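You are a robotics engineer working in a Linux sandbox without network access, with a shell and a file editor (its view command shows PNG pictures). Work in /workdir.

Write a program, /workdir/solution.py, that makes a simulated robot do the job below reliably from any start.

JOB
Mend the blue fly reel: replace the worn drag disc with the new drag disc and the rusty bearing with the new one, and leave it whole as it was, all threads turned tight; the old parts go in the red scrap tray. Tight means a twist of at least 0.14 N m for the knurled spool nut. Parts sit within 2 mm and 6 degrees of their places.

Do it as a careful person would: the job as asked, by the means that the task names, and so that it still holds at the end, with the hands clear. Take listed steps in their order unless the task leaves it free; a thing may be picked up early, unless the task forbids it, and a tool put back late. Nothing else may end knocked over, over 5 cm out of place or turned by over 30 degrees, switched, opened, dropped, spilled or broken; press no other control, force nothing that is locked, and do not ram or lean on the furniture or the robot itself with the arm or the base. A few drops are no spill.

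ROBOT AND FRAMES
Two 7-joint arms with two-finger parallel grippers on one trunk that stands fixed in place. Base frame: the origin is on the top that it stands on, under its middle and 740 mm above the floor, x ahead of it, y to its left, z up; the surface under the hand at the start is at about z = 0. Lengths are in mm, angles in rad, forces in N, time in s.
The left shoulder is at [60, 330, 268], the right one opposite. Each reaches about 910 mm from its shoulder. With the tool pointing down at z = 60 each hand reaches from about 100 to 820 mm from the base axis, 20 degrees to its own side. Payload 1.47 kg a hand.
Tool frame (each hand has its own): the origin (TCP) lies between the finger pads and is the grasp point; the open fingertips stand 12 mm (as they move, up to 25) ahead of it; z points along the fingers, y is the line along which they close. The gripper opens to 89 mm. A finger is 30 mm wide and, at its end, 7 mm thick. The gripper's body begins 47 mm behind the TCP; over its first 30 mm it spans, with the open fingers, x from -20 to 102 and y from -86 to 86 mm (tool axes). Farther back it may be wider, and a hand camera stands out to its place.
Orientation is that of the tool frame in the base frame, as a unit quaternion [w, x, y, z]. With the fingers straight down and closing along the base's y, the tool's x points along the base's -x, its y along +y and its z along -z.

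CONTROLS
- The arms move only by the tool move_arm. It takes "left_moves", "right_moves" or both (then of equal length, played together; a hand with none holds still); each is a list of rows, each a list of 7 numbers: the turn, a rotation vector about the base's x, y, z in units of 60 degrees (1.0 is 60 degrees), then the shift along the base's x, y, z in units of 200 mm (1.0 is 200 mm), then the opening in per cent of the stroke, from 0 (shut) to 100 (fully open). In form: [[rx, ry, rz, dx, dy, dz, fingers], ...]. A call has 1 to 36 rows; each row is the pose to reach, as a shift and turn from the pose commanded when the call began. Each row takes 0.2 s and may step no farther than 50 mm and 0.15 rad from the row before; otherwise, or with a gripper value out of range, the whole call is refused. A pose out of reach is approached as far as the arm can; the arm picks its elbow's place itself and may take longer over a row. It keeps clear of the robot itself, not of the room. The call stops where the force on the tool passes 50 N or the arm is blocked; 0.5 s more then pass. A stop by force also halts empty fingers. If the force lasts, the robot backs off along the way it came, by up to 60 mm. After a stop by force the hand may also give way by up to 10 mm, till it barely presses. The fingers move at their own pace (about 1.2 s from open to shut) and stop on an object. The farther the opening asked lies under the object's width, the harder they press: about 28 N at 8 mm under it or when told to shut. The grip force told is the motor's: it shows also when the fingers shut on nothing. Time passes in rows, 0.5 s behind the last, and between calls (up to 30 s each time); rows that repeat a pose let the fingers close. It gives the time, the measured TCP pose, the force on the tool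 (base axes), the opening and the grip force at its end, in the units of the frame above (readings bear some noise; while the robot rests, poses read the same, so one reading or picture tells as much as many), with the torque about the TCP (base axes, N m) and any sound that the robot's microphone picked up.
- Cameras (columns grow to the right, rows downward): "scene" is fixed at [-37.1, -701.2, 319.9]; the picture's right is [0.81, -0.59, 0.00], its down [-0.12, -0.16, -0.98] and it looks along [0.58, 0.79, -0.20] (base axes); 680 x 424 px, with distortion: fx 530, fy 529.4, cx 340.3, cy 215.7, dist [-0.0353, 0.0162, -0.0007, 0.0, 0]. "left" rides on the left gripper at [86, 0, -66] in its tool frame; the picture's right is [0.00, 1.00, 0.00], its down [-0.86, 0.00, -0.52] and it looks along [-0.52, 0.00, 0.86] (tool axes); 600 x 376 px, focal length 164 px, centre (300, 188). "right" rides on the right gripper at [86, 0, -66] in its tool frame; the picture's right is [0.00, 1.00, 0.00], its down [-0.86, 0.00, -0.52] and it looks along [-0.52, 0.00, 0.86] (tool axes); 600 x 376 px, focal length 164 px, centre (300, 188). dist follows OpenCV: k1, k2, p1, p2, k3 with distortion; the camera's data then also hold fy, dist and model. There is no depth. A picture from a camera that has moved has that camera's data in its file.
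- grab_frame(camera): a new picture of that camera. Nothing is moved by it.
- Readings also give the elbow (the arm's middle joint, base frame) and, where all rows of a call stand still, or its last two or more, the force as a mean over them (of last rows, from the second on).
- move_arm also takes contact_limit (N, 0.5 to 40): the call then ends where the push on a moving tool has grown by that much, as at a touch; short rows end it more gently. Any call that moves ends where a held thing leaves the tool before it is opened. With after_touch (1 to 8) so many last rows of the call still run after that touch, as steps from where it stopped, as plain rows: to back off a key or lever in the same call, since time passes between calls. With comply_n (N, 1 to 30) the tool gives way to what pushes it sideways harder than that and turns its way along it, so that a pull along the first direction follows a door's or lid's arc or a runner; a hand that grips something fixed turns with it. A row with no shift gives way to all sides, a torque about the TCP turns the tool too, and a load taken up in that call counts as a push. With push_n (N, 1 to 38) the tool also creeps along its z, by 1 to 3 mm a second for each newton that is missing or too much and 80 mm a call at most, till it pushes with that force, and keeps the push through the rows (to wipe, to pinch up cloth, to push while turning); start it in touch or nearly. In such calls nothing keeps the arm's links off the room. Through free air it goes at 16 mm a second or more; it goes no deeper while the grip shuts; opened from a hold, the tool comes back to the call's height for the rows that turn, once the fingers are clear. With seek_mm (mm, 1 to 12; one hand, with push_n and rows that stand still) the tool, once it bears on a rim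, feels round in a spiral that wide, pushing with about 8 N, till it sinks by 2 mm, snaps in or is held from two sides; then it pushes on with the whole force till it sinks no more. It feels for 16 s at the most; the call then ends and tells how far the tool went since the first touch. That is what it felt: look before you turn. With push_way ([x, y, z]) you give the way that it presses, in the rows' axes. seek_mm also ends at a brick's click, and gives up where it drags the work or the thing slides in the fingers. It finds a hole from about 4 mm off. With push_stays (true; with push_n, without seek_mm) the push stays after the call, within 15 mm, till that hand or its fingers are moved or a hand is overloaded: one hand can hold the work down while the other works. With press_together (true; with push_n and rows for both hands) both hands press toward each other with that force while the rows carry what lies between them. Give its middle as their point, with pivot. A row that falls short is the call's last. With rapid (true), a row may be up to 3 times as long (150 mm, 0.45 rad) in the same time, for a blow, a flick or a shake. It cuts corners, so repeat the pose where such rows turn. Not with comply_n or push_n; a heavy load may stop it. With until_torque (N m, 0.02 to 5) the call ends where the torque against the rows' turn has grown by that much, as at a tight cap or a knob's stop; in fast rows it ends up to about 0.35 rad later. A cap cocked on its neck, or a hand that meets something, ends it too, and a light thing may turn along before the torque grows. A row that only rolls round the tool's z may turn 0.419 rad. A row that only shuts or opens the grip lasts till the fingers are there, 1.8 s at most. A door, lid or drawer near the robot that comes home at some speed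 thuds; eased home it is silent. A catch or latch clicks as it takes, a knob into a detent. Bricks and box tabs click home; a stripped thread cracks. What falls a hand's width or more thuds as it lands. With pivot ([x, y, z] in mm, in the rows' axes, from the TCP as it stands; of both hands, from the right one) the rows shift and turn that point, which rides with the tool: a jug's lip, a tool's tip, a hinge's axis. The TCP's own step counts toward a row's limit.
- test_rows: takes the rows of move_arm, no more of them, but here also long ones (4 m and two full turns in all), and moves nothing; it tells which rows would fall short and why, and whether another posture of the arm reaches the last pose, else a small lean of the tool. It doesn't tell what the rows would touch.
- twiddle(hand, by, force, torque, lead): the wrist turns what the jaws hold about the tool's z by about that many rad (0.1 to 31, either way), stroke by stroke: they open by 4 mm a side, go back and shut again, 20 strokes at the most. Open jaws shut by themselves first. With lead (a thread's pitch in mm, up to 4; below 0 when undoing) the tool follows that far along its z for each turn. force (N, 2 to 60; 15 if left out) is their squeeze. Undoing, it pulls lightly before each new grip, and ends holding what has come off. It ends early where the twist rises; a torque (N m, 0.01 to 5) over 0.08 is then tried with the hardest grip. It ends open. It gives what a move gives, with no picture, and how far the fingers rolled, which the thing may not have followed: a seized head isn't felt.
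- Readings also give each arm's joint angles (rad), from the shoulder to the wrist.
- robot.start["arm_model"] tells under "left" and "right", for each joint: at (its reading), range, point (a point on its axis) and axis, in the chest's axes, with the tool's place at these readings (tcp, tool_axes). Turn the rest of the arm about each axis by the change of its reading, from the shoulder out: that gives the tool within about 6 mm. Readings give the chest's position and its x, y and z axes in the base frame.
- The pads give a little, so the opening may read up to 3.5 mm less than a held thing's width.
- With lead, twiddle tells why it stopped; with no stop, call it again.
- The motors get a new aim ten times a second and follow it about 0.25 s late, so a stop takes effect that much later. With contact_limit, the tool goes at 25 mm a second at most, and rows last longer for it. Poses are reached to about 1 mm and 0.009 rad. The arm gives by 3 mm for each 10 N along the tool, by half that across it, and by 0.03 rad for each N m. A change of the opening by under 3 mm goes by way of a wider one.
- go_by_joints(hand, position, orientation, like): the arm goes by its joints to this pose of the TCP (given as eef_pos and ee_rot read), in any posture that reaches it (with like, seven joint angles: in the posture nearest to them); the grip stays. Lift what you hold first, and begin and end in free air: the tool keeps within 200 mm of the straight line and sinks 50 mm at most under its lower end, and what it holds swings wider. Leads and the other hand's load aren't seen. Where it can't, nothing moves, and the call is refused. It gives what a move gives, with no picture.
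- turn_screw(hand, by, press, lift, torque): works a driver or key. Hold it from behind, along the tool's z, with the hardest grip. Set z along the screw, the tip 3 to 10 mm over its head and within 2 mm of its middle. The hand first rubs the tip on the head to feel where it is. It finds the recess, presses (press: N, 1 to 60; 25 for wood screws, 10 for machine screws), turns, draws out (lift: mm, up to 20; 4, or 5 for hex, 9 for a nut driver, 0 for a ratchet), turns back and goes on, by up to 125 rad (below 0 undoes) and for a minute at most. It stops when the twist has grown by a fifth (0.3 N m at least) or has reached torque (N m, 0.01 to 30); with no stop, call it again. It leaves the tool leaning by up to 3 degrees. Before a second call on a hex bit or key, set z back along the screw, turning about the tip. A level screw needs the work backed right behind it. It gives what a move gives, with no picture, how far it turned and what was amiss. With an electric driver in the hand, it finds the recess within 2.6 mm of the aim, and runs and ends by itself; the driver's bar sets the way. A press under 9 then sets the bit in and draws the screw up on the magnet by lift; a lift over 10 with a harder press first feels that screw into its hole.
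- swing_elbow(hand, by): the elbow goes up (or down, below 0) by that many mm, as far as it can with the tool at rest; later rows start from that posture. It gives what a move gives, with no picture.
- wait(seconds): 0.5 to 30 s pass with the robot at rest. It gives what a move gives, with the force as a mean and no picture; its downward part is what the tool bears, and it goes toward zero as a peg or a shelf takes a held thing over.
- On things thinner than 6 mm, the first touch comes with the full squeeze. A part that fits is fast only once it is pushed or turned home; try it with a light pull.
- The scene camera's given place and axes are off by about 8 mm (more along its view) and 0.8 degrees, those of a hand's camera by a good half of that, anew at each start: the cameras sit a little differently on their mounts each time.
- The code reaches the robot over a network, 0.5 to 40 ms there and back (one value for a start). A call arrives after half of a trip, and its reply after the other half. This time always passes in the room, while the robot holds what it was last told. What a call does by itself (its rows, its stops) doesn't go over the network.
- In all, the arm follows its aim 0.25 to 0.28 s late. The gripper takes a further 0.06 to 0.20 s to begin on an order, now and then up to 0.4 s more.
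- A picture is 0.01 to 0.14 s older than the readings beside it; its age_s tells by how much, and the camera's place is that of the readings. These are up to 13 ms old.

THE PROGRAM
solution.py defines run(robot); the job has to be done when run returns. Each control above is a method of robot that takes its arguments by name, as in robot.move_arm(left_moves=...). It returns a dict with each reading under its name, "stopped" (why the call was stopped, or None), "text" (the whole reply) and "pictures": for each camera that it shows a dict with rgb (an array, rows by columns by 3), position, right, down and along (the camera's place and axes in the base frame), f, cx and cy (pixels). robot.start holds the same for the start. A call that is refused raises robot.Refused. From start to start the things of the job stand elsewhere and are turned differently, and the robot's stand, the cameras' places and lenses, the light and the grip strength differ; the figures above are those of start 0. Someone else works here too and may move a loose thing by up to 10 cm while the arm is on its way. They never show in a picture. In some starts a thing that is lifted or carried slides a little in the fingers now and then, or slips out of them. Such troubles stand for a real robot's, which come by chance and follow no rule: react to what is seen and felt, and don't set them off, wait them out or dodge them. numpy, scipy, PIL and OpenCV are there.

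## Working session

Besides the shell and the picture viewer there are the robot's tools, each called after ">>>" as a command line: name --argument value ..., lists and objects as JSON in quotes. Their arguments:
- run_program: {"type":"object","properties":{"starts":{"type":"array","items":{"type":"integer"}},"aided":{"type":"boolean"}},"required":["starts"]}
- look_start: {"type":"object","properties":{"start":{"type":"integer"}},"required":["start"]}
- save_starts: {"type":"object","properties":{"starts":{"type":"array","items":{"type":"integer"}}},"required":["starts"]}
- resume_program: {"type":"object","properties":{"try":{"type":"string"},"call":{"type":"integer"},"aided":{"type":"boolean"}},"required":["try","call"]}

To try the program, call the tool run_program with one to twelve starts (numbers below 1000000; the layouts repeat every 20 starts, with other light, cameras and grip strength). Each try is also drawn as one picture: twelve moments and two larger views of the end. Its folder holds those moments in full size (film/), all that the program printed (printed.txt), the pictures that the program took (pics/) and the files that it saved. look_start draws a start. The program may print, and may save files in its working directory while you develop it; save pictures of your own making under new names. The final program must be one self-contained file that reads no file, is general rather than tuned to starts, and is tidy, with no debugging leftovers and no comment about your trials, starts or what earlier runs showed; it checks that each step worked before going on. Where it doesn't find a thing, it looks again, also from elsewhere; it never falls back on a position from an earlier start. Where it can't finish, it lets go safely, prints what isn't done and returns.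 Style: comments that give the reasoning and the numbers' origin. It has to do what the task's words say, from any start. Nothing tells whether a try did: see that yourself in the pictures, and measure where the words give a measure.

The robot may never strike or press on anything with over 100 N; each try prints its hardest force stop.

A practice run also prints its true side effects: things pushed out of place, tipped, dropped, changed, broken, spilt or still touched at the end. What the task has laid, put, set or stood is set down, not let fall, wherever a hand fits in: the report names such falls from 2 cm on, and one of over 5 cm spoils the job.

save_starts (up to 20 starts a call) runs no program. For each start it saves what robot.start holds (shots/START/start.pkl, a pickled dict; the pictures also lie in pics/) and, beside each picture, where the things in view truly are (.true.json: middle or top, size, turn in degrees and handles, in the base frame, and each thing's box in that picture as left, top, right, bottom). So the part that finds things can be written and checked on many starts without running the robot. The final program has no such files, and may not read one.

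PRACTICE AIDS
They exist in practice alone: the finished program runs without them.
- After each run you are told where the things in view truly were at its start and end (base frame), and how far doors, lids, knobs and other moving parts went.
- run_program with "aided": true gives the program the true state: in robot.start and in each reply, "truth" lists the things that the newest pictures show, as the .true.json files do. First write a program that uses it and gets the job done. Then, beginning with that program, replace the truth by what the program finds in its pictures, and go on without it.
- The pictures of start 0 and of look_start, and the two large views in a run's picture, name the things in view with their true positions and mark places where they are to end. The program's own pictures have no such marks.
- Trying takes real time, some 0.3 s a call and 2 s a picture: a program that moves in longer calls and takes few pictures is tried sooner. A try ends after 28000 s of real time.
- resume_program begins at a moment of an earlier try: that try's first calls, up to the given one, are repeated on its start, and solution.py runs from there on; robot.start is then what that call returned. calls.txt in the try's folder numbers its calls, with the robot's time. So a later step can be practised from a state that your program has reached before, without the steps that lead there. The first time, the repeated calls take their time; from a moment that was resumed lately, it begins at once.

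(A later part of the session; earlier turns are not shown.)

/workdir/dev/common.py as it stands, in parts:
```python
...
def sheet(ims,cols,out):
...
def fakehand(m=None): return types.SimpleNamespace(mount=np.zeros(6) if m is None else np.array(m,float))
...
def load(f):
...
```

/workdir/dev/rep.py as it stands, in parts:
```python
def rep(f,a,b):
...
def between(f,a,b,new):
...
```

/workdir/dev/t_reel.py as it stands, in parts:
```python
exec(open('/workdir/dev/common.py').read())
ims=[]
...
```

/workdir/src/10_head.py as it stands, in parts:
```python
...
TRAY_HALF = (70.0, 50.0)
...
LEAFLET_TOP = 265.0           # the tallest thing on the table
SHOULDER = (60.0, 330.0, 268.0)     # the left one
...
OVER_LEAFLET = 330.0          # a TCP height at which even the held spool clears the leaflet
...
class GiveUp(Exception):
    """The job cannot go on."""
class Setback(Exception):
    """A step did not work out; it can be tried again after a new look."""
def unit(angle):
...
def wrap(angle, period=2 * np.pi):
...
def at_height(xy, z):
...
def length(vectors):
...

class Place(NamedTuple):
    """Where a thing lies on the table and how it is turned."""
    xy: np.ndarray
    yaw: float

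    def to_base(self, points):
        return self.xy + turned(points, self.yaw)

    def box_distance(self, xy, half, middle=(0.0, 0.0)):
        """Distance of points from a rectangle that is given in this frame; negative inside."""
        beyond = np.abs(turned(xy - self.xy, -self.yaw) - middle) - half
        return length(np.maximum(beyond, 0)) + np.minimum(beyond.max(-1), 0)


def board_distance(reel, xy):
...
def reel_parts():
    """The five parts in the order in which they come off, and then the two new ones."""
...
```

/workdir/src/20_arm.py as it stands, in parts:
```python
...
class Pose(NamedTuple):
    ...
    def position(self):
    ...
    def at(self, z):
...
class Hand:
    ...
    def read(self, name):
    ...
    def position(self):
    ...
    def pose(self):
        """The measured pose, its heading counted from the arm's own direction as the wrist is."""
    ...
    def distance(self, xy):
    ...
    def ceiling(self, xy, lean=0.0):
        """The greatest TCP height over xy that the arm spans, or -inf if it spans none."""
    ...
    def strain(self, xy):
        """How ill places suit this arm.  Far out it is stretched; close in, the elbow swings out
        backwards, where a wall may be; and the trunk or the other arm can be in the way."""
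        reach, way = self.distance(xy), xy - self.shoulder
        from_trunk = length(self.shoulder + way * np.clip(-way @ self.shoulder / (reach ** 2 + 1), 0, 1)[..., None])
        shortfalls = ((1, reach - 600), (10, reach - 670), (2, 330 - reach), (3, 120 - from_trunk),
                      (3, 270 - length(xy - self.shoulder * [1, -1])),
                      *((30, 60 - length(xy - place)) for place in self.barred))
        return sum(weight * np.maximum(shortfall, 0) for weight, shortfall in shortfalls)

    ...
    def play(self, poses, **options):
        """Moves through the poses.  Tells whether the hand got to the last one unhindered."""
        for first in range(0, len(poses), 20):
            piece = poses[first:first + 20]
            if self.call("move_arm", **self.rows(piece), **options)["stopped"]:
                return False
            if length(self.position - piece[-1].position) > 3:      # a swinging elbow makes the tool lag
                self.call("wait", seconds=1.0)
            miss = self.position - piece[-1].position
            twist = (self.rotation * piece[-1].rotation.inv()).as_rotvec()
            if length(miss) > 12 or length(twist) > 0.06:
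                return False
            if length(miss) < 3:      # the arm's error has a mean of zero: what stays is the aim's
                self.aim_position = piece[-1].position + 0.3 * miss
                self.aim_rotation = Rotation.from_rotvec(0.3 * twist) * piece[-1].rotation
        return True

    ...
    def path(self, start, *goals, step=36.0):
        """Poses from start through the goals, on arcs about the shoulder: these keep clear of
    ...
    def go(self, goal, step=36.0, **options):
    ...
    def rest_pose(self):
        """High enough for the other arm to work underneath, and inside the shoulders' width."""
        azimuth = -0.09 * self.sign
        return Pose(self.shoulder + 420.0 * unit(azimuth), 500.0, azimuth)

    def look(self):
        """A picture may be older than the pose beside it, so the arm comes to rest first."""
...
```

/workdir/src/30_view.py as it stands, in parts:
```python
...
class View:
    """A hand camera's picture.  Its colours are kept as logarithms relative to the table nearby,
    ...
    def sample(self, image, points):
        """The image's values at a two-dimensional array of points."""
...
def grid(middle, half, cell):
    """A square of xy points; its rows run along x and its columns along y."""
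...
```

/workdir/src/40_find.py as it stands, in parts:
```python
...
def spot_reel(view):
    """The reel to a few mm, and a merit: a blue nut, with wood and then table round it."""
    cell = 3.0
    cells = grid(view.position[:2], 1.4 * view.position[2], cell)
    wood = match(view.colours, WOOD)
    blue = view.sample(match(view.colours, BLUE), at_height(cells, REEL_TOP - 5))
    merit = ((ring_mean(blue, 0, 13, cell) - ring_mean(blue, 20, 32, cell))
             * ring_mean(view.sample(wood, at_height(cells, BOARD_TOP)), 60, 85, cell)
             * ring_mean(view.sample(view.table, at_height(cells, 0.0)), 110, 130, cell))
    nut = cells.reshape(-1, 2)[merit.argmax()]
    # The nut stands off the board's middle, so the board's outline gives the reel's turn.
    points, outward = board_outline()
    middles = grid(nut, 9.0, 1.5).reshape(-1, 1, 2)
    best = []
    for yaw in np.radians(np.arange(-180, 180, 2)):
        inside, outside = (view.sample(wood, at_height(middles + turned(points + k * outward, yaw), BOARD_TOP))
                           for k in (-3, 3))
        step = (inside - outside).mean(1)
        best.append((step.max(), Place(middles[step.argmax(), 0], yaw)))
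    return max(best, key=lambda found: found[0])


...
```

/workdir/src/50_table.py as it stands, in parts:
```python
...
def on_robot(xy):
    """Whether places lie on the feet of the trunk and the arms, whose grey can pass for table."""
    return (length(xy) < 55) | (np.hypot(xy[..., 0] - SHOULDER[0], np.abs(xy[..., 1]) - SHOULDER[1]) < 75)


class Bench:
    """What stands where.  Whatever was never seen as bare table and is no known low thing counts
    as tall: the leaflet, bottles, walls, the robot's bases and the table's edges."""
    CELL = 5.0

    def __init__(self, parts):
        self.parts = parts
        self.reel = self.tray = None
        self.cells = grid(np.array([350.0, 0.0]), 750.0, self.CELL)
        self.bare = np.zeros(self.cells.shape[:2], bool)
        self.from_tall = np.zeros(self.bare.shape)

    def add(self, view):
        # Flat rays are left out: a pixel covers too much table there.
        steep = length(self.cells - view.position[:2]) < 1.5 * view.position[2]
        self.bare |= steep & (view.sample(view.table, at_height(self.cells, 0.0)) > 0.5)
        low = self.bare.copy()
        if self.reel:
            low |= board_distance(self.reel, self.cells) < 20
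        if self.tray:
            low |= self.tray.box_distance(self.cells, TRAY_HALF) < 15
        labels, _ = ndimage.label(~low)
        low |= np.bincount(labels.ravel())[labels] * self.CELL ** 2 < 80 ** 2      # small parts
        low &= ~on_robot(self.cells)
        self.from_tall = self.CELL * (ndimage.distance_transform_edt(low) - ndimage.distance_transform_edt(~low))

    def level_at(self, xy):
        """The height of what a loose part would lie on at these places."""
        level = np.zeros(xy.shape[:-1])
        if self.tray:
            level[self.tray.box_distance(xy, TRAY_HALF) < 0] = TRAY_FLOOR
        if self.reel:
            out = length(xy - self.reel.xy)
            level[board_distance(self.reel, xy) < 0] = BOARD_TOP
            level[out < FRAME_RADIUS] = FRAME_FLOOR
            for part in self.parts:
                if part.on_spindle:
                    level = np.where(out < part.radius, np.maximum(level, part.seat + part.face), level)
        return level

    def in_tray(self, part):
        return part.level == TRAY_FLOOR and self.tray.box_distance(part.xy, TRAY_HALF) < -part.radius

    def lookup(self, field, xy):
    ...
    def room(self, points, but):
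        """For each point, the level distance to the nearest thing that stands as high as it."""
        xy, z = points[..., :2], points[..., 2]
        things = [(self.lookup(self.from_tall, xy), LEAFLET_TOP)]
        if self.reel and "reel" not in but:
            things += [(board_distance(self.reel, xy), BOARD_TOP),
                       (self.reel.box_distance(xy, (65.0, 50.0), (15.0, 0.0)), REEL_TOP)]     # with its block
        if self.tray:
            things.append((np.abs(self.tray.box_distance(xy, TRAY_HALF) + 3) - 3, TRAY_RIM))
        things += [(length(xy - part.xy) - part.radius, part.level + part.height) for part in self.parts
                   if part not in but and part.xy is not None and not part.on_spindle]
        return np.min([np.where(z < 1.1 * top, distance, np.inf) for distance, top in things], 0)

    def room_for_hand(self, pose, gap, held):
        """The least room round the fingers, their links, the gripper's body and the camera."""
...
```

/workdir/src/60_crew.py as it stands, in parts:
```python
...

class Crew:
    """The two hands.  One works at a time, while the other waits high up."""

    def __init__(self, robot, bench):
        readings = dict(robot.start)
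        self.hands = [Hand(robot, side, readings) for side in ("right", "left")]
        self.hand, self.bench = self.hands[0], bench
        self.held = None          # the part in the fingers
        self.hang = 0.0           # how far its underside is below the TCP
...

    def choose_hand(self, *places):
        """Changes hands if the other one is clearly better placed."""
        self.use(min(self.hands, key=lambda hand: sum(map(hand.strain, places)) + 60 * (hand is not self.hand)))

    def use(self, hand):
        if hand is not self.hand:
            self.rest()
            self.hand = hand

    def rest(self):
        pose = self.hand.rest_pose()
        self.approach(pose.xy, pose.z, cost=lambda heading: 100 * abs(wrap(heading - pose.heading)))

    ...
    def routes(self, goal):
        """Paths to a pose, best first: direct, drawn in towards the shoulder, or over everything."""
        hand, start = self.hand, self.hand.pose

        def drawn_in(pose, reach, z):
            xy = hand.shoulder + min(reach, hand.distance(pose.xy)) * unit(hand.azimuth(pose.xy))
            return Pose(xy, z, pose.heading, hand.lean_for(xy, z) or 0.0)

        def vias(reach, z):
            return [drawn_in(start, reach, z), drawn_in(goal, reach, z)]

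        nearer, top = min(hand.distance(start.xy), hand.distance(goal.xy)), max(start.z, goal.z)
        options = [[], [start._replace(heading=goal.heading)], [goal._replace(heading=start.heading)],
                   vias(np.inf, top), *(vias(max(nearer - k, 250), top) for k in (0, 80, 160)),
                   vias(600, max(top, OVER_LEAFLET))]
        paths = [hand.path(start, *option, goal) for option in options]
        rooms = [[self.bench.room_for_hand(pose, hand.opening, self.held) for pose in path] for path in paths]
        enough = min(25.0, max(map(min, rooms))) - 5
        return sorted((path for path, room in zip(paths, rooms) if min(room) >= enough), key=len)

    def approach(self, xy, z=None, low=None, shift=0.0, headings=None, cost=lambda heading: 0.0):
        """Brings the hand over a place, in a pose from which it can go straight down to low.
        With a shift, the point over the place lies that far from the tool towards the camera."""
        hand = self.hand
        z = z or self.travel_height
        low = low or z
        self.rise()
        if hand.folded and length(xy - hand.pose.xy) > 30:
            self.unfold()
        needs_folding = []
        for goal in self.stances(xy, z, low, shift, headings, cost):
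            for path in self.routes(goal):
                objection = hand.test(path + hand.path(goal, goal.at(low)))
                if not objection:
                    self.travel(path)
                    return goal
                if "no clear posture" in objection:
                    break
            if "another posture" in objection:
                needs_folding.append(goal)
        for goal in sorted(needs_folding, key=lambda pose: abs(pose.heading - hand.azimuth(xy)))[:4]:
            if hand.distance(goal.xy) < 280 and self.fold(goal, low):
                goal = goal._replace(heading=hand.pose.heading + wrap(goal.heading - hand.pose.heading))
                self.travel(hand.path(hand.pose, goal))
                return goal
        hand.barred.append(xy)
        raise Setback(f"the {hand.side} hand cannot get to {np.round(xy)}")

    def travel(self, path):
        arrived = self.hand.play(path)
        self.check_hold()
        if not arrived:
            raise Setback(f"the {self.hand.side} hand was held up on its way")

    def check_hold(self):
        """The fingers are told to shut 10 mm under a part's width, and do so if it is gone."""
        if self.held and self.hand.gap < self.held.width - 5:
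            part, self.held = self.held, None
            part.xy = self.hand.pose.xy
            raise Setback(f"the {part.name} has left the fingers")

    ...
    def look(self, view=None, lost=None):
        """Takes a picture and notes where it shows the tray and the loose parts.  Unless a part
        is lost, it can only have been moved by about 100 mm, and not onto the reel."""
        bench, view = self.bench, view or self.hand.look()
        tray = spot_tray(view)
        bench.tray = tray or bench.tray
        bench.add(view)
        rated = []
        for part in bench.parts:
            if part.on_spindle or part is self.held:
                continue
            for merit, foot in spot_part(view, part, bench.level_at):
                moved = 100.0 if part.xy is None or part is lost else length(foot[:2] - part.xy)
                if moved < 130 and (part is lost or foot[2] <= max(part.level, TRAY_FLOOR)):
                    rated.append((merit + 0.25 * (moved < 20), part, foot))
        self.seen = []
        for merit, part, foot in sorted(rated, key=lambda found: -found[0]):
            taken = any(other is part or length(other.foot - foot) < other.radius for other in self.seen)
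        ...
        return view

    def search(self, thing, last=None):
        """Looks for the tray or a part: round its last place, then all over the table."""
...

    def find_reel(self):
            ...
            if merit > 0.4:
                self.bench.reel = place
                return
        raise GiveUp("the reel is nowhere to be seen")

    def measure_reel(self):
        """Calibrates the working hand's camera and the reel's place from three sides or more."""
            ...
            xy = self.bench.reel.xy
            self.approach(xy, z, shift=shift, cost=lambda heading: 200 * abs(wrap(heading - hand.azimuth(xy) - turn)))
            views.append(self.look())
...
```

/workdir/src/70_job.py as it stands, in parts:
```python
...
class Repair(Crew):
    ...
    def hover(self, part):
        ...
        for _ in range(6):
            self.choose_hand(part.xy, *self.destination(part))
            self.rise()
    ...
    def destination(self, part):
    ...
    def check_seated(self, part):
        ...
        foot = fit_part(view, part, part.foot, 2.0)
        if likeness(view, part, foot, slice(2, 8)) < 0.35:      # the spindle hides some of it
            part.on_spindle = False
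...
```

View /tmp/a.png

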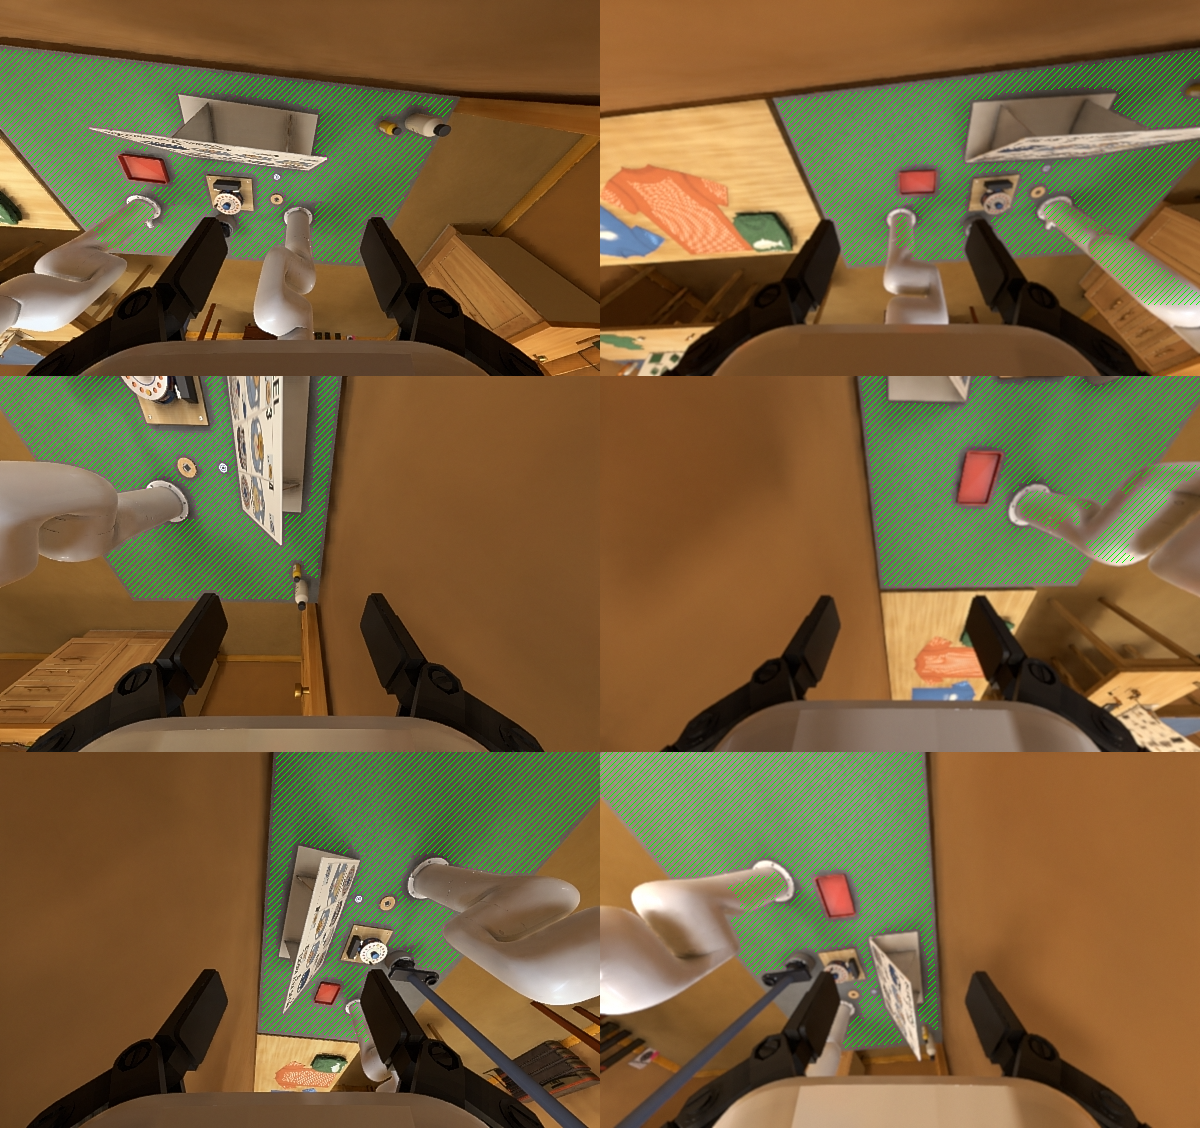

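```bash
cd /workdir && cat > /tmp/e.py <<'EOF'
import sys; sys.path.insert(0,'/workdir/dev')
from rep import *
H='src/10_head.py'; A='src/20_arm.py'; T='src/50_table.py'; C='src/60_crew.py'; J='src/70_job.py'
rep(H,'''class Place(NamedTuple):''','''def from_lines(point, start, ends):
    """The distance of a point from the straight lines between a start and each of the ends."""
    ways = ends - start
    along = np.clip(ways @ (point - start) / (length(ways) ** 2 + 1), 0, 1)
    return length(start + ways * along[..., None] - point)


def best(rated):
    """Of tuples that begin with a merit, the one with the greatest."""
    return max(rated, key=lambda found: found[0])


class Place(NamedTuple):''')
between(A,"        reach, way = self.distance(xy), xy","        shortfalls =","        reach, from_trunk = self.distance(xy), from_lines(np.zeros(2), self.shoulder, xy)\n")
rep(A,"self.shoulder + 420.0 * unit(azimuth)","self.shoulder + 360.0 * unit(azimuth)")
F='src/40_find.py'
rep(F,"    best = []\n","    rated = []\n")
rep(F,"        best.append((step","        rated.append((step")
rep(F,"    return max(best, key=lambda found: found[0])","    return best(rated)")
between(T,"class Bench:","    def level_at(",'''class Bench:
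    """What stands where.  Whatever was never seen as bare table and is no known low thing counts
    as being as tall as the leaflet, and beyond the table's edge there may be a wall."""
    CELL = 5.0

    def __init__(self, parts):
        self.parts = parts
        self.reel = self.tray = None
        self.cells = grid(np.array([350.0, 0.0]), 750.0, self.CELL)
        self.bare = np.zeros(self.cells.shape[:2], bool)
        self.from_tall = self.from_edge = np.zeros(self.bare.shape)

    def depth_in(self, region):
        return self.CELL * (ndimage.distance_transform_edt(region) - ndimage.distance_transform_edt(~region))

    def add(self, view):
        # Flat rays are left out, as a pixel covers too much table there, and so are those that
        # meet an arm, whose shaded white passes for table.
        camera = view.position
        usable = length(self.cells - camera[:2]) < 1.5 * camera[2]
        for y in (-SHOULDER[1], SHOULDER[1]):
            usable &= from_lines(np.array([SHOULDER[0], y]), camera[:2], self.cells) > 70
        self.bare |= usable & (view.sample(view.table, at_height(self.cells, 0.0)) > 0.5)
        low = self.bare.copy()
        if self.reel:
            low |= board_distance(self.reel, self.cells) < 20
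        if self.tray:
            low |= self.tray.box_distance(self.cells, TRAY_HALF) < 15
        labels, _ = ndimage.label(~low)
        low |= np.bincount(labels.ravel())[labels] * self.CELL ** 2 < 80 ** 2      # small parts
        self.from_tall = self.depth_in(low & ~on_robot(self.cells))
        if low.any():
            hull = cv2.convexHull(cv2.findNonZero(np.uint8(low)))
            self.from_edge = self.depth_in(cv2.fillConvexPoly(np.uint8(low), hull, 1) > 0)

''')
rep(T,"        things = [(self.lookup(self.from_tall, xy), LEAFLET_TOP)]\n","        things = [(self.lookup(self.from_tall, xy), LEAFLET_TOP), (self.lookup(self.from_edge, xy), np.inf)]\n")
rep(T,'''    """Whether places lie on the feet of the trunk and the arms, whose grey can pass for table."""''','''    """Whether places lie on the feet of the trunk and the arms."""''')
between(C,"    def travel(","    def check_hold",'''    def room_along(self, path):
        return min(self.bench.room_for_hand(pose, self.hand.opening, self.held) for pose in path)

    def travel(self, path):
        """Follows a path, feeling its way if it is not known to be clear."""
        arrived = self.hand.play(path, **({} if self.room_along(path) > 5 else {"contact_limit": 6}))
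        self.check_hold()
        if not arrived:
            raise Setback(f"the {self.hand.side} hand was held up on its way")

''')
between(C,"        rooms = [[self.bench","    def approach(",'''        rooms = [self.room_along(path) for path in paths]
        return sorted((path for path, room in zip(paths, rooms) if room >= min(25.0, max(rooms)) - 5), key=len)

''')
between(C,"    def search(","    def measure_reel(",'''    def sweep(self, near=None, lost=None):
        """Takes one picture after another: from both sides of a place, then all over the table."""
        bench, places = self.bench, []
        if near is not None:
            z = 230.0 if bench.lookup(bench.from_tall, near) > 60 else OVER_LEAFLET
            hand = self.hand if self.held else self.best_hand(near)
            places += [(hand, near, z, turn) for turn in (1.5, -1.5)]
        for hand in sorted(self.hands, key=lambda hand: hand is not self.hand)[:1 if self.held else 2]:
            for reach, azimuth in ((330, 0.9), (330, 0.2), (600, 0.6), (600, 0.0), (400, -0.7)):
                xy = hand.shoulder + reach * unit(-hand.sign * azimuth)
                if bench.lookup(bench.from_edge, xy) > 120:
                    places.append((hand, xy, OVER_LEAFLET, 0.0))
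        for hand, xy, z, turn in places:
            self.use(hand)
            try:
                self.approach(xy, z, shift=50.0, cost=prefer(hand.azimuth(xy) + turn, 60))
            except Setback:
                continue
            yield self.look(lost=lost)

    def search(self, thing, last=None):
        """Looks for the tray or a part till a picture shows it."""
        if not any(thing in self.seen for _ in self.sweep(last, thing)):
            raise GiveUp(f"the {getattr(thing, 'name', thing)} is nowhere to be seen")

    def find_reel(self):
        """Brings both hands to rest, and looks for the reel on the way and then from nearer by."""
        found = [spot_reel(self.look(view)) for view in self.start_views]
        for hand in self.hands:           # up first: the hands may start close to each other
            hand.go(hand.pose.at(min(hand.rest_pose().z, hand.ceiling(hand.pose.xy))))
        for hand in sorted(self.hands, key=lambda hand: -hand.sign * hand.position[1]):
            self.hand = hand
            self.rest()
            found.append(spot_reel(self.look()))
        merit, place = best(found)
        views = self.sweep(place.xy if merit > 0.25 else None)
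        while merit < 0.45:               # a board that is half out of the picture stays under that
            view = next(views, None)
            if view is None:
                raise GiveUp("the reel is nowhere to be seen")
            merit, place = spot_reel(view)
        self.bench.reel = place
        self.look()

''')
rep(C,"class Crew:",'''def prefer(direction, weight):
    """A cost of headings that grows with their angle from a direction."""
    return lambda heading: weight * abs(wrap(heading - direction))


class Crew:''')
between(C,"    def choose_hand(","    def use(",'''    def best_hand(self, *places):
        """The working hand, unless the other one is clearly better placed."""
        return min(self.hands, key=lambda hand: sum(map(hand.strain, places)) + 60 * (hand is not self.hand))

''')
rep(C,"cost=lambda heading: 100 * abs(wrap(heading - pose.heading)))","cost=prefer(pose.heading, 100))")
rep(C,"cost=lambda heading: 200 * abs(wrap(heading - hand.azimuth(xy) - turn)))","cost=prefer(hand.azimuth(xy) + turn, 200))")
rep(J,"self.choose_hand(part.xy, *self.destination(part))","self.use(self.best_hand(part.xy, *self.destination(part)))")
rep(J,"slice(2, 8)) < 0.35:","slice(2, 8)) < 0.4:")
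# the map is drawn anew once the reel is known
rep(C,"        self.bench.reel = place\n        self.look()\n","        self.bench.reel = place\n        self.bench.redraw()\n")
rep(T,'''> 0.5)
        low = self.bare.copy()''','''> 0.5)
        self.redraw()

    def redraw(self):
        low = self.bare.copy()''')
EOF
python /tmp/e.py; dev/build.sh; cat > dev/t_map.py <<'EOF'
exec(open('/workdir/dev/common.py').read())
ims=[]
for d in sys.argv[1:]:
    b=Bench(reel_parts()); i=int(d.split('start')[1])%20
    if i!=18:
        S=pickle.load(open(f'shots/{i}/start.pkl','rb'))
        for s in ('left','right'): b.add(View(S['pictures'][s],fakehand()))
    def im(): return np.dstack([b.bare*160,(b.from_tall>0)*160,(b.from_edge>0)*255]).astype(np.uint8)[::-1,::-1]
    ims.append(im())
    for f in sorted(glob.glob(d+'/v*.pkl'))[:8]:
        P=load(f); b.reel=P['reel'] and Place(*P['reel']); b.tray=P['tray'] and Place(*P['tray']); b.add(View(P,fakehand(P['mount'])))
    ims.append(im()); c=b.cells[b.from_edge>0]; print(d,c.min(0),c.max(0))
sheet(ims,4,'/tmp/a.png')
EOF
python dev/t_map.py runs/011_start{6,7,3,0}
```

```text
1368 solution.py
runs/011_start6 [-370. -750.] [580. 665.]
runs/011_start7 [-205. -380.] [890. 470.]
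runs/011_start3 [-250. -725.] [575. 715.]
runs/011_start0 [ -70. -715.] [780. 720.]
```

View /tmp/a.png

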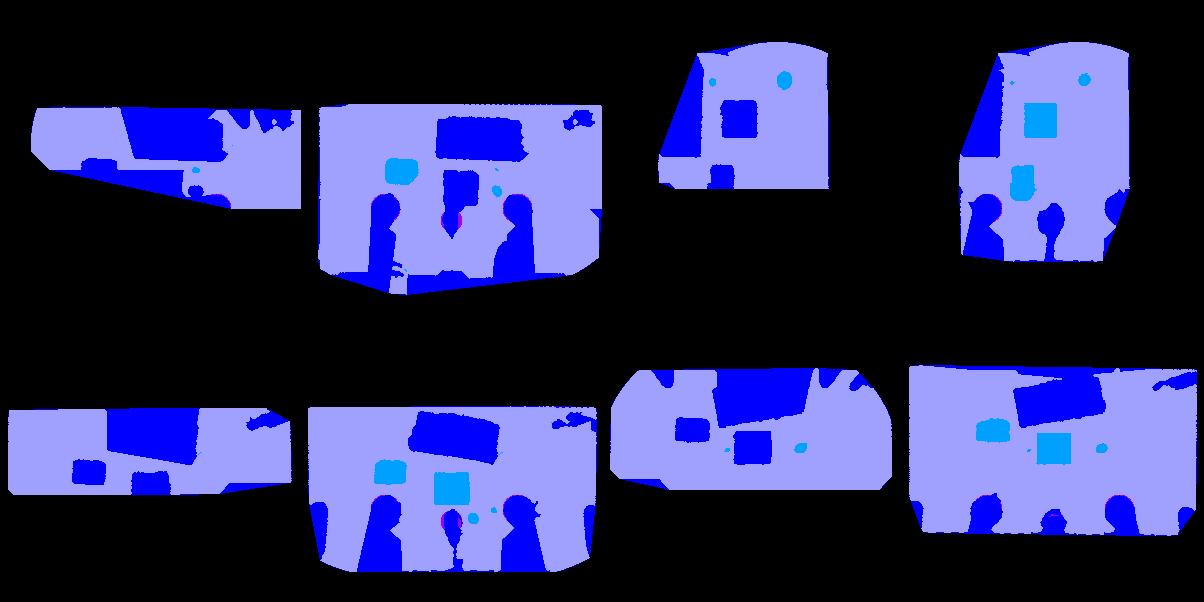

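>>> run_program --starts '[2,3,5,6,7,13,19,38]' --aided true

```text
start 2: the program ran to its end; ended at 587 s after 430 calls; force stops 0; side effects: service bearing is still touched; picture: runs/012_start2/film.png
truly, at the start (base frame, mm): new drag disc middle [197.0, -309.0, 5.0], turned -26.0 degrees; new bearing middle [12.0, -176.0, 4.0], turned -146.0 degrees; reel spool middle [198.0, -100.0, 52.0], turned -90.0 degrees; knurled spool nut middle [198.0, -100.0, 72.0], turned -90.0 degrees; red scrap tray top [298.0, 200.0, 4.0], turned -93.0 degrees; reel leaflet middle [479.0, -121.0, 133.0], turned -93.0 degrees; reel oil bottle middle [528.0, -620.0, 48.0], turned -90.0 degrees; scrap tray middle [298.0, 200.0, 11.0], turned -93.0 degrees; reel cleaner bottle middle [548.0, -710.0, 70.0], turned -90.0 degrees
truly, at the end (base frame, mm): new drag disc middle [198.0, -100.0, 30.0], turned -90.0 degrees; clutch plate middle [198.0, -100.0, 40.0], turned -90.0 degrees; new bearing middle [16.0, -174.0, 307.0], turned -146.0 degrees; reel spool middle [454.0, 226.0, 24.0], turned -45.0 degrees; knurled spool nut middle [229.0, 45.0, 6.0], turned 0.0 degrees; worn drag disc middle [297.0, 184.0, 9.0], turned 165.0 degrees; rusty bearing middle [299.0, 234.0, 8.0], turned -45.0 degrees; red scrap tray top [298.0, 200.0, 4.0], turned -93.0 degrees
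Trying again: the right arm did not get back to its usual posture.
Stopped: there is no place to lay the new bearing down. Not done: fit the new bearing, fit the spool, tighten the spool nut.
The hand could not be cleared: there is no place to lay the new bearing down.

start 3: the program ran to its end; ended at 973 s after 902 calls; force stops 0; side effects: none; picture: runs/012_start3/film.png
truly, at the start (base frame, mm): new drag disc middle [19.0, -103.0, 5.0], turned -53.0 degrees; new bearing middle [57.0, -206.0, 4.0], turned -110.0 degrees; reel spool middle [148.0, 0.0, 52.0], turned -90.0 degrees; knurled spool nut middle [148.0, 0.0, 72.0], turned -90.0 degrees; red scrap tray top [248.0, 300.0, 4.0], turned -93.0 degrees; reel leaflet middle [416.0, -17.0, 133.0], turned -100.0 degrees; scrap tray middle [248.0, 300.0, 11.0], turned -93.0 degrees; reel oil bottle middle [478.0, -520.0, 48.0], turned -90.0 degrees
truly, at the end (base frame, mm): new drag disc middle [148.0, 0.0, 30.0], turned 90.0 degrees; clutch plate middle [148.0, 0.0, 40.0], turned -90.0 degrees; new bearing middle [57.0, -206.0, 4.0], turned -110.0 degrees; reel spool middle [395.0, -343.0, 24.0], turned -150.0 degrees; knurled spool nut middle [261.0, 150.0, 6.0], turned -30.0 degrees; worn drag disc middle [247.0, 283.0, 9.0], turned 30.0 degrees; rusty bearing middle [250.0, 335.0, 8.0], turned -75.0 degrees; red scrap tray top [248.0, 300.0, 4.0], turned -93.0 degrees
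Trying again: the fingers met something on their way down.
Trying again: the left hand was held up on its way.
Trying again: the right hand cannot get to [  57. -205.].
Trying again: the left hand cannot get to [  57. -207.].
Trying again: the right hand cannot get to [  56. -206.].
Trying again: the left hand cannot get to [  55. -208.].
Trying again: the right hand cannot get to [  57. -208.].
Trying again: the left hand cannot get to [  56. -209.].
Trying again: the right hand cannot get to [  57. -208.].
Stopped: no attempt with the new bearing worked. Not done: fit the new bearing, fit the spool, tighten the spool nut.

start 5: the program ran to its end; ended at 838 s after 314 calls; force stops 0; side effects: none; picture: runs/012_start5/film.png
truly, at the start (base frame, mm): new drag disc middle [158.0, -33.0, 5.0], turned -132.0 degrees; new bearing middle [283.0, -166.0, 4.0], turned 69.0 degrees; reel spool middle [298.0, 0.0, 52.0], turned -90.0 degrees; knurled spool nut middle [298.0, 0.0, 72.0], turned -90.0 degrees; red scrap tray top [398.0, 300.0, 4.0], turned -93.0 degrees; reel leaflet middle [524.0, -162.0, 133.0], turned -97.0 degrees; scrap tray middle [398.0, 300.0, 11.0], turned -93.0 degrees
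truly, at the end (base frame, mm): new drag disc middle [298.0, 0.0, 30.0], turned -90.0 degrees; clutch plate middle [298.0, 0.0, 40.0], turned -112.0 degrees; new bearing middle [298.0, 0.0, 49.0], turned 69.0 degrees; reel spool middle [298.0, 0.0, 52.0], turned -89.0 degrees; knurled spool nut middle [298.0, 0.0, 72.0], turned -60.0 degrees; worn drag disc middle [398.0, 283.0, 9.0], turned -120.0 degrees; rusty bearing middle [401.0, 333.0, 8.0], turned -75.0 degrees; red scrap tray top [398.0, 300.0, 4.0], turned -93.0 degrees
Trying again: the clutch plate has left the fingers.
The reel is mended and the old parts are in the tray.

start 6: the program ran to its end; ended at 30 s after 46 calls; force stops 0; side effects: none; picture: runs/012_start6/film.png
truly, at the start (base frame, mm): new drag disc middle [153.0, -232.0, 5.0], turned -149.0 degrees; new bearing middle [258.0, -230.0, 4.0], turned -36.0 degrees; reel spool middle [148.0, -50.0, 52.0], turned -90.0 degrees; knurled spool nut middle [148.0, -50.0, 72.0], turned -90.0 degrees; red scrap tray top [248.0, 250.0, 4.0], turned -93.0 degrees; reel leaflet middle [401.0, -141.0, 133.0], turned -92.0 degrees; reel cleaner bottle middle [498.0, -660.0, 70.0], turned -90.0 degrees; reel oil bottle middle [478.0, -570.0, 48.0], turned -90.0 degrees; scrap tray middle [248.0, 250.0, 11.0], turned -93.0 degrees
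truly, at the end (base frame, mm): new drag disc middle [153.0, -232.0, 5.0], turned -149.0 degrees; new bearing middle [258.0, -230.0, 4.0], turned -36.0 degrees; reel spool middle [148.0, -50.0, 52.0], turned -90.0 degrees; knurled spool nut middle [148.0, -50.0, 72.0], turned -90.0 degrees; red scrap tray top [248.0, 250.0, 4.0], turned -93.0 degrees; reel leaflet middle [401.0, -141.0, 133.0], turned -92.0 degrees
Stopped: the right hand cannot get to [150. -52.]. Not done: take off the spool nut, take off the spool, scrap the rusty bearing, take off the clutch plate, scrap the worn drag disc, fit the new drag disc, fit the clutch plate, fit the new bearing, fit the spool, tighten the spool nut.

start 7: the program ran to its end; ended at 842 s after 310 calls; force stops 0; side effects: none; picture: runs/012_start7/film.png
truly, at the start (base frame, mm): new drag disc middle [692.0, -156.0, 5.0], turned -63.0 degrees; new bearing middle [682.0, 201.0, 4.0], turned 44.0 degrees; reel spool middle [500.0, 48.0, 52.0], turned 0.0 degrees; knurled spool nut middle [500.0, 48.0, 72.0], turned 0.0 degrees; red scrap tray top [200.0, 148.0, 4.0], turned -3.0 degrees; reel leaflet middle [529.0, 353.0, 133.0], turned -2.0 degrees; scrap tray middle [200.0, 148.0, 11.0], turned -3.0 degrees
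truly, at the end (base frame, mm): reel spool middle [500.0, 48.0, 52.0], turned 0.0 degrees; knurled spool nut middle [500.0, 48.0, 72.0], turned -61.0 degrees; worn drag disc middle [217.0, 148.0, 9.0], turned -15.0 degrees; rusty bearing middle [166.0, 150.0, 8.0], turned 90.0 degrees; red scrap tray top [200.0, 148.0, 4.0], turned -3.0 degrees; reel leaflet middle [529.0, 353.0, 133.0], turned -2.0 degrees
Trying again: the spool nut has left the fingers.
Trying again: the spool has left the fingers.
Trying again: the spool nut has left the fingers.
The reel is mended and the old parts are in the tray.

start 13: the program ran to its end; ended at 853 s after 324 calls; force stops 0; side effects: none; picture: runs/012_start13/film.png
truly, at the start (base frame, mm): new drag disc middle [212.0, -322.0, 5.0], turned 73.0 degrees; new bearing middle [165.0, -64.0, 4.0], turned -71.0 degrees; reel spool middle [248.0, -150.0, 52.0], turned -90.0 degrees; knurled spool nut middle [248.0, -150.0, 72.0], turned -90.0 degrees; red scrap tray top [348.0, 150.0, 4.0], turned -93.0 degrees; reel leaflet middle [513.0, -190.0, 133.0], turned -80.0 degrees; scrap tray middle [348.0, 150.0, 11.0], turned -93.0 degrees
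truly, at the end (base frame, mm): reel spool middle [248.0, -150.0, 52.0], turned -90.0 degrees; knurled spool nut middle [248.0, -150.0, 72.0], turned 29.0 degrees; worn drag disc middle [346.0, 133.0, 9.0], turned -90.0 degrees; rusty bearing middle [350.0, 183.0, 8.0], turned -15.0 degrees; red scrap tray top [348.0, 150.0, 4.0], turned -93.0 degrees; reel leaflet middle [513.0, -190.0, 133.0], turned -80.0 degrees
Trying again: the clutch plate has left the fingers.
The reel is mended and the old parts are in the tray.

start 19: the program ran to its end; ended at 791 s after 283 calls; force stops 0; side effects: none; picture: runs/012_start19/film.png
truly, at the start (base frame, mm): new drag disc middle [292.0, -300.0, 5.0], turned -70.0 degrees; new bearing middle [154.0, -187.0, 4.0], turned -7.0 degrees; reel spool middle [248.0, -150.0, 52.0], turned -90.0 degrees; knurled spool nut middle [248.0, -150.0, 72.0], turned -90.0 degrees; red scrap tray top [348.0, 150.0, 4.0], turned -93.0 degrees; reel leaflet middle [524.0, -126.0, 133.0], turned -92.0 degrees; scrap tray middle [348.0, 150.0, 11.0], turned -93.0 degrees
truly, at the end (base frame, mm): reel spool middle [248.0, -150.0, 52.0], turned -90.0 degrees; knurled spool nut middle [248.0, -150.0, 72.0], turned 13.0 degrees; worn drag disc middle [348.0, 132.0, 9.0], turned -150.0 degrees; rusty bearing middle [349.0, 183.0, 8.0], turned -1.0 degrees; red scrap tray top [348.0, 150.0, 4.0], turned -93.0 degrees
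The reel is mended and the old parts are in the tray.

start 38: the program ran to its end; ended at 890 s after 325 calls; force stops 0; side effects: none; picture: runs/012_start38/film.png
truly, at the start (base frame, mm): new drag disc middle [30.0, -135.0, 5.0], turned 3.0 degrees; new bearing middle [215.0, -99.0, 4.0], turned -77.0 degrees; reel spool middle [198.0, 50.0, 52.0], turned -90.0 degrees; knurled spool nut middle [198.0, 50.0, 72.0], turned -90.0 degrees; red scrap tray top [298.0, 350.0, 4.0], turned -93.0 degrees; reel leaflet middle [446.0, -48.0, 133.0], turned -101.0 degrees; scrap tray middle [298.0, 350.0, 11.0], turned -93.0 degrees
truly, at the end (base frame, mm): new drag disc middle [198.0, 50.0, 30.0], turned 0.0 degrees; clutch plate middle [198.0, 50.0, 40.0], turned -74.0 degrees; new bearing middle [198.0, 50.0, 49.0], turned -73.0 degrees; reel spool middle [198.0, 50.0, 52.0], turned -71.0 degrees; knurled spool nut middle [198.0, 50.0, 72.0], turned 18.0 degrees; worn drag disc middle [299.0, 367.0, 9.0], turned -75.0 degrees; rusty bearing middle [294.0, 317.0, 8.0], turned -76.0 degrees; red scrap tray top [298.0, 350.0, 4.0], turned -93.0 degrees
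Trying again: the clutch plate has left the fingers.
The reel is mended and the old parts are in the tray.
```

```bash
cd /workdir && for s in 5 7 13 38; do echo == $s; grep -n -B4 -A12 'check_hold\|left the fingers' runs/012_start$s/log.txt | grep -v '!! \(present\|fit\|put_aside\|screw\)\|RECOVER\|PIC\|SEARCH\|PUT_ASIDE\|FIT\|PRESENT\|test' | sed 's/; the commanded pose is now the measured one//; s/move_arm //; s/el \[[^]]*\]//; s/^[0-9]*[-:]//' | cut -c1-170 | head -34; done
```

```text
== 5
[202 496]   . l left_mo=4 contact=4 [297.2, -0.5, 107.0] h-15 F [-0.4, 0.6, -0.9] g 18.4  
[203 497]   . l left_mo=1 [297.3, -0.3, 107.1] h-15 F [-0.9, 0.1, -1.5] g 18.4  
[204 498]   . l left_mo=2 push_n=5 [297.5, -0.1, 102.9] h-15 F [0.5, -0.7, -1.0] g 18.4  
[205 502]   . l left_mo=2 push_n=5 seek_mm=4 [298.1, -0.5, 74.2] h-15 F [0.0, -0.1, 1.0] g 8.5  stopped in row 2 (left hand): the held thing left the tool
[206 504]   . l left_mo=5 contact=20 [297.9, -0.6, 115.0] h-15 F [0.1, 0.1, -0.5] g 8.5  
[208 506]   . l left_mo=7 [254.7, -25.4, 229.0] h30 F [0.1, -0.9, -1.1] g 8.5  
[210 507]    sees spool nut [170.0, 60.0, 0.0] e[0.7, 0.2] | spool [274.0, 181.0, 0.0] e[-0.6, 0.9] | (unseen clutch plate [298.0, 0.0, 40.0] t0) | new bearing [283.0, -1
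[212 513]   . l left_mo=20 [321.1, 23.8, 229.3] h-108 F [0.4, 0.4, 0.1] g 8.5  
[213 514]   . l left_mo=4 [333.2, 34.7, 229.7] h-135 F [0.5, 0.1, -0.5] g 8.5  
[215 515]    sees spool nut [170.0, 60.0, 0.0] e[0.8, -0.4] | spool [275.0, 180.0, 0.0] e[-0.4, -0.1] | rusty bearing [400.0, 331.0, 4.0] e[-1.4, -1.6] | clutch plate [29
== 7
[54 263]   . r right_m=20 [500.6, -59.5, 119.4] h-49 F [0.4, -0.9, -0.3] g 27.0  
[55 264]   . r right_m=6 [500.5, -75.3, 119.1] h-90 F [0.3, -0.2, 0.7] g 27.0  
[56 269]   . r right_m=18 contact=4 [499.7, -75.6, 33.9] h-90 F [0.3, -0.6, -0.5] g 27.0  
[57 270]   . r right_m=8 contact=3 [501.3, -75.2, 36.6] h-90 F [-0.4, -1.3, 4.3] g 14.0  stopped in row 3 (right hand): the force on the tool changed by as much as was as
[57 270] !! lay_aside Setback('the spool nut has left the fingers')
[58 273]   . r right_m=8 contact=20 [499.7, -75.9, 114.0] h-90 F [0.0, 0.2, -0.7] g 18.3  
[60 278]   . r right_m=20 [498.2, -76.2, 112.3] h45 F [-0.4, 0.3, -0.1] g 18.3  
[61 282]   . r right_m=15 [525.4, -119.6, 229.4] h120 F [0.3, -0.6, 0.0] g 18.3  
[63 283]    sees spool nut [502.0, -73.0, 0.0] e[-0.4, 0.8] | new drag disc [693.0, -158.0, 0.0] e[0.6, -1.5]
[63 283] STEP spool cpu 14
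[64 284]   . r right_m=1 [525.5, -119.1, 229.3] h120 F [-0.1, -0.5, -0.1] g 33.1  
-
[239 582]   . l left_mo=1 [320.6, 15.7, 55.1] h-0 F [0.4, -0.3, -0.8] g 38.7  
[240 583]   . l left_mo=1 [320.6, 15.7, 55.2] h-0 F [-0.5, 0.0, 1.7] g 25.0  
[241 585]   . l left_mo=9 contact=20 [320.6, 15.7, 86.7] h-0 F [-0.3, -0.2, 0.5] g 15.6  stopped in row 4 (left hand): the held thing left the tool
[242 588]   . l left_mo=6 contact=20 [320.4, 15.4, 145.3] h-0 F [-0.5, 0.2, -0.9] g 15.6  
[242 588] !! pick Setback('the spool has left the fingers')
[244 590]   . l left_mo=5 [277.3, -8.9, 229.9] h30 F [1.0, -0.1, -0.3] g 15.6  
[246 591]    sees spool nut [502.0, -74.0, 0.0] e[0.1, -0.2] | spool [322.0, 16.0, 0.0] e[0.5, 0.5] | rusty bearing [167.0, 151.0, 4.0] e[1.3, 0.7] | worn drag disc [218.
[247 593]   . l left_mo=1 [277.5, -9.2, 229.9] h30 F [0.5, 0.9, 0.5] g 39.4  
[249 595]   . l left_mo=5 [321.8, 15.5, 115.6] h-0 F [-0.8, 0.3, 0.8] g 39.4  
[251 596]    sees (unseen spool nut [502.0, -74.0, 6.0] t0) | spool [321.0, 16.0, 0.0] e[0.0, 0.8] | rusty bearing [167.0, 151.0, 4.0] e[1.2, 1.1] | worn drag disc [218.0
-
[276 638]   . l left_mo=3 contact=6 [503.0, -74.0, 28.7] h-90 F [0.3, 0.3, -0.3] g 41.5  
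[277 639]   . l left_mo=1 [503.0, -74.1, 28.6] h-90 F [-0.4, 0.5, 0.4] g 26.8  
[278 640]   . l left_mo=10 contact=20 [502.9, -73.7, 44.7] h-90 F [0.0, 0.3, -0.2] g 17.4  stopped in row 3 (left hand): the held thing left the tool
[279 644]   . l left_mo=8 contact=20 [502.8, -74.8, 119.7] h-90 F [-0.9, 0.3, -0.1] g 17.4  
[279 644] !! pick Setback('the spool nut has left the fingers')
[281 648]   . l left_mo=20 [467.5, -109.6, 229.8] h45 F [0.6, 0.2, 0.4] g 17.4  
[283 649]    sees spool nut [499.0, -73.0, 0.0] e[1.3, 0.9] | rusty bearing [169.0, 151.0, 4.0] e[2.6, 0.5] | worn drag disc [219.0, 148.0, 4.0] e[2.3, -0.1] | tray [205.
[283 649] SCREW_ON left spool nut
[284 651]   . l left_mo=1 [467.4, -109.6, 229.4] h45 F [0.5, 0.0, -0.7] g 41.6  
[286 656]   . l left_mo=20 [499.8, -73.4, 115.6] h-90 F [1.1, 0.4, -1.0] g 41.6  
[288 657]    sees spool nut [499.0, -74.0, 0.0] e[0.6, -0.2]
== 13
[195 490]   . l left_mo=1 [319.2, 14.1, 30.3] h180 F [-0.1, -0.8, 0.7] g 18.5  
[196 495]   . l left_mo=10 contact=20 [318.5, 14.0, 120.9] h180 F [0.3, -0.2, -0.6] g 18.5  
[198 499]   . l left_mo=20 [278.1, -100.6, 121.1] h-46 F [-0.2, -0.4, 0.3] g 11.6  
[199 500]   . l left_mo=9 [273.8, -105.6, 120.0] h-39 F [-0.9, -0.1, 0.1] g 9.1  stopped in row 3 (left hand): the held thing left the tool
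[201 503]   . l left_mo=8 [226.7, -117.9, 230.0] h15 F [-0.2, -0.5, 0.0] g 9.1  
[203 504]    sees spool nut [245.0, -1.0, 0.0] e[0.1, 0.0] | spool [155.0, 30.0, 0.0] e[-1.2, -0.0] | (unseen clutch plate [289.0, 16.0, 6.0] t0) | new bearing [165.0, -6
[205 510]   . l left_mo=20 [300.6, -89.2, 229.8] h-117 F [-0.8, -0.2, 0.1] g 9.1  
[206 511]   . l left_mo=5 [317.7, -80.2, 229.2] h-150 F [0.0, 0.2, 0.5] g 9.1  
[208 512]    sees spool nut [244.0, -1.0, 0.0] e[-0.8, -0.0] | spool [154.0, 30.0, 0.0] e[-1.6, 0.4] | rusty bearing [349.0, 183.0, 4.0] e[-1.3, 0.3] | clutch plate [289.
== 38
[127 382]   . r right_m=1 [197.5, 50.0, 64.6] h15 F [0.0, -0.1, 1.0] g 26.0  
[128 384]   . r right_m=1 [197.5, 50.0, 63.6] h15 F [0.5, 1.2, -0.2] g 18.5  
[129 386]   . r right_m=6 contact=20 [197.5, 49.6, 94.7] h15 F [0.6, 0.8, -0.5] g 8.7  stopped in row 5 (right hand): the held thing left the tool
[130 387]   . r right_m=3 contact=20 [197.5, 50.0, 118.8] h15 F [0.6, -0.5, 0.5] g 8.7  
[130 387] !! pick Setback('the clutch plate has left the fingers')
[132 392]   . r right_m=20 [239.9, 24.9, 230.0] h150 F [0.0, 0.5, 0.1] g 8.7  
[134 393]    sees spool nut [287.0, 194.0, 0.0] e[-1.9, 0.1] | rusty bearing [291.0, 317.0, 4.0] e[-2.6, -0.1] | clutch plate [198.0, 49.0, 34.0] e[0.1, -0.8] | new drag 
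[135 396]   . r right_m=1 [240.0, 25.0, 229.9] h150 F [0.0, 0.9, 0.4] g 26.2  
[137 397]   . r right_m=4 [198.6, 49.4, 113.5] h135 F [0.1, -0.3, 0.6] g 26.2  
[139 398]    sees spool nut [287.0, 194.0, 0.0] e[-2.3, 0.2] | clutch plate [198.0, 50.0, 34.0] e[0.3, -0.5] | new bearing [216.0, -98.0, 0.0] e[1.2, 0.7]
[140 400]   . r right_m=1 [198.9, 49.2, 112.5] h135 F [-0.4, 0.6, -0.6] g 26.2  
```

```bash
cd /workdir && dev/lg runs/012_start38 420 | tail -12; dev/seg 012_start38 312 325 200
```

```text
[242 604] REST right
[260 635] PIC v023 present HELD true offset [-0.6, -0.0] dz -0.4 tilt 0 yaw -77.0
[268 652] SEATED new bearing likeness 0.79 [('new drag ', [198.0, 50.0], [25.0, 34.0], 0.0, 0), ('clutch pl', [198.0, 50.0], [34.0, 45.0], -74.0, 0), ('new beari', [198.0, 50.0], [45.0, 52.0], -76.0, 0)]
[268 652] STEP spool cpu 28
[268 652] REST left
[287 683] PIC v026 present HELD true offset [0.3, -0.1] dz -0.2 tilt 0 yaw -89.0
[296 699] SEATED spool likeness 0.85 [('new drag ', [198.0, 50.0], [25.0, 34.0], 0.0, 0), ('clutch pl', [198.0, 50.0], [34.0, 45.0], -74.0, 0), ('new beari', [198.0, 50.0], [45.0, 52.0], -76.0, 0), ('reel spoo', [198.0, 50.0], [28.0, 76.0], -89.0, 0)]
[296 699] STEP spool nut cpu 29
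[311 720] PIC v029 present HELD true offset [-0.4, -0.7] dz 0.1 tilt 0 yaw 30.0
[322 883] SEATED spool nut likeness 0.89 [('new drag ', [198.0, 50.0], [25.0, 34.0], 0.0, 0), ('clutch pl', [198.0, 50.0], [34.0, 45.0], -74.0, 0), ('new beari', [198.0, 50.0], [45.0, 52.0], -73.0, 0), ('reel spoo', [198.0, 50.0], [28.0, 76.0], -71.0, 0), ('knurled s', [198.0, 50.0], [66.0, 78.0], 18.0, 0)]
[322 883] REST right
[325 890] END cpu 31
[312 721]   . r right_m=4 contact=4 [198.2, 49.2, 104.1] h150 F [-0.1, -0.3, -1.3] g 27.4 el [84.0, -289.0, 562.0] 
[313 722]   . r right_m=1 [197.5, 50.5, 104.2] h150 F [0.1, 0.5, 0.1] g 27.4 el [82.0, -291.0, 562.0] 
[314 729]   . r right_m=2 push_n=6 seek_mm=2 [197.5, 50.1, 99.9] h150 F [-0.4, 0.4, -0.3] g 26.8 el [81.0, -286.0, 562.0] STOP 2 (right hand): it sank and bears again, or is held from two sides the ri
[315 732]   . r right_m=10 push_n=6 until_t=0.12 [198.4, 50.2, 99.2] h-16 F [2.0, -3.7, 8.7] g 26.8 el [78.0, -277.0, 564.0] 
[316 794]   . twiddle r by=31 force=20 lead=1.25 torque=0.23 [198.1, 50.5, 96.3] h-76 F [0.0, 0.2, 0.4] g 41.3 el [81.0, -280.0, 559.0]  fingers rolled: 16.755 strokes: 6
[317 855]   . twiddle r by=31 force=20 lead=1.25 torque=0.23 [198.2, 50.8, 92.8] h-77 F [0.6, -0.2, 0.4] g 41.3 el [82.0, -276.0, 557.0]  fingers rolled: 15.708 strokes: 6
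[318 879]   . twiddle r by=31 force=20 lead=1.25 torque=0.23 [198.5, 50.2, 92.2] h32 F [-0.2, -0.6, 1.0] g 41.3 el [82.0, -276.0, 559.0] the twist at the wrist rose to the torque asked for fingers rol
[319 881]   . r right_m=3 contact=20 [199.2, 50.5, 115.6] h32 F [1.2, 0.1, -0.7] g 41.3 el [69.0, -290.0, 563.0] 
[319 881] CHECK_SEATED right spool nut
[320 882]   . r right_m=1 [199.1, 50.6, 115.4] h32 F [-0.8, 0.9, -0.5] g 89.1 el [70.0, -288.0, 561.0] 
[322 883] PIC v030 check_seated 
[322 883]    sees 
[322 883] SEATED spool nut likeness 0.89 [('new drag ', [198.0, 50.0], [25.0, 34.0], 0.0, 0), ('clutch pl', [198.0, 50.0], [34.0, 45.0], -74.0, 0), ('new beari', [198.0, 50.0], [45.0, 52.0], -73.0, 0)
[322 883] REST right
[324 888]   . r right_m=20 [394.6, -199.2, 500.2] h12 F [-0.2, 0.9, -0.5] g 89.1 el [42.0, -335.0, 567.0] 
[325 890]   . r right_m=4 [419.1, -297.2, 501.0] h5 F [-0.3, -0.2, 1.0] g 89.1 el [48.0, -341.0, 565.0] 
[325 890] END cpu 31
```

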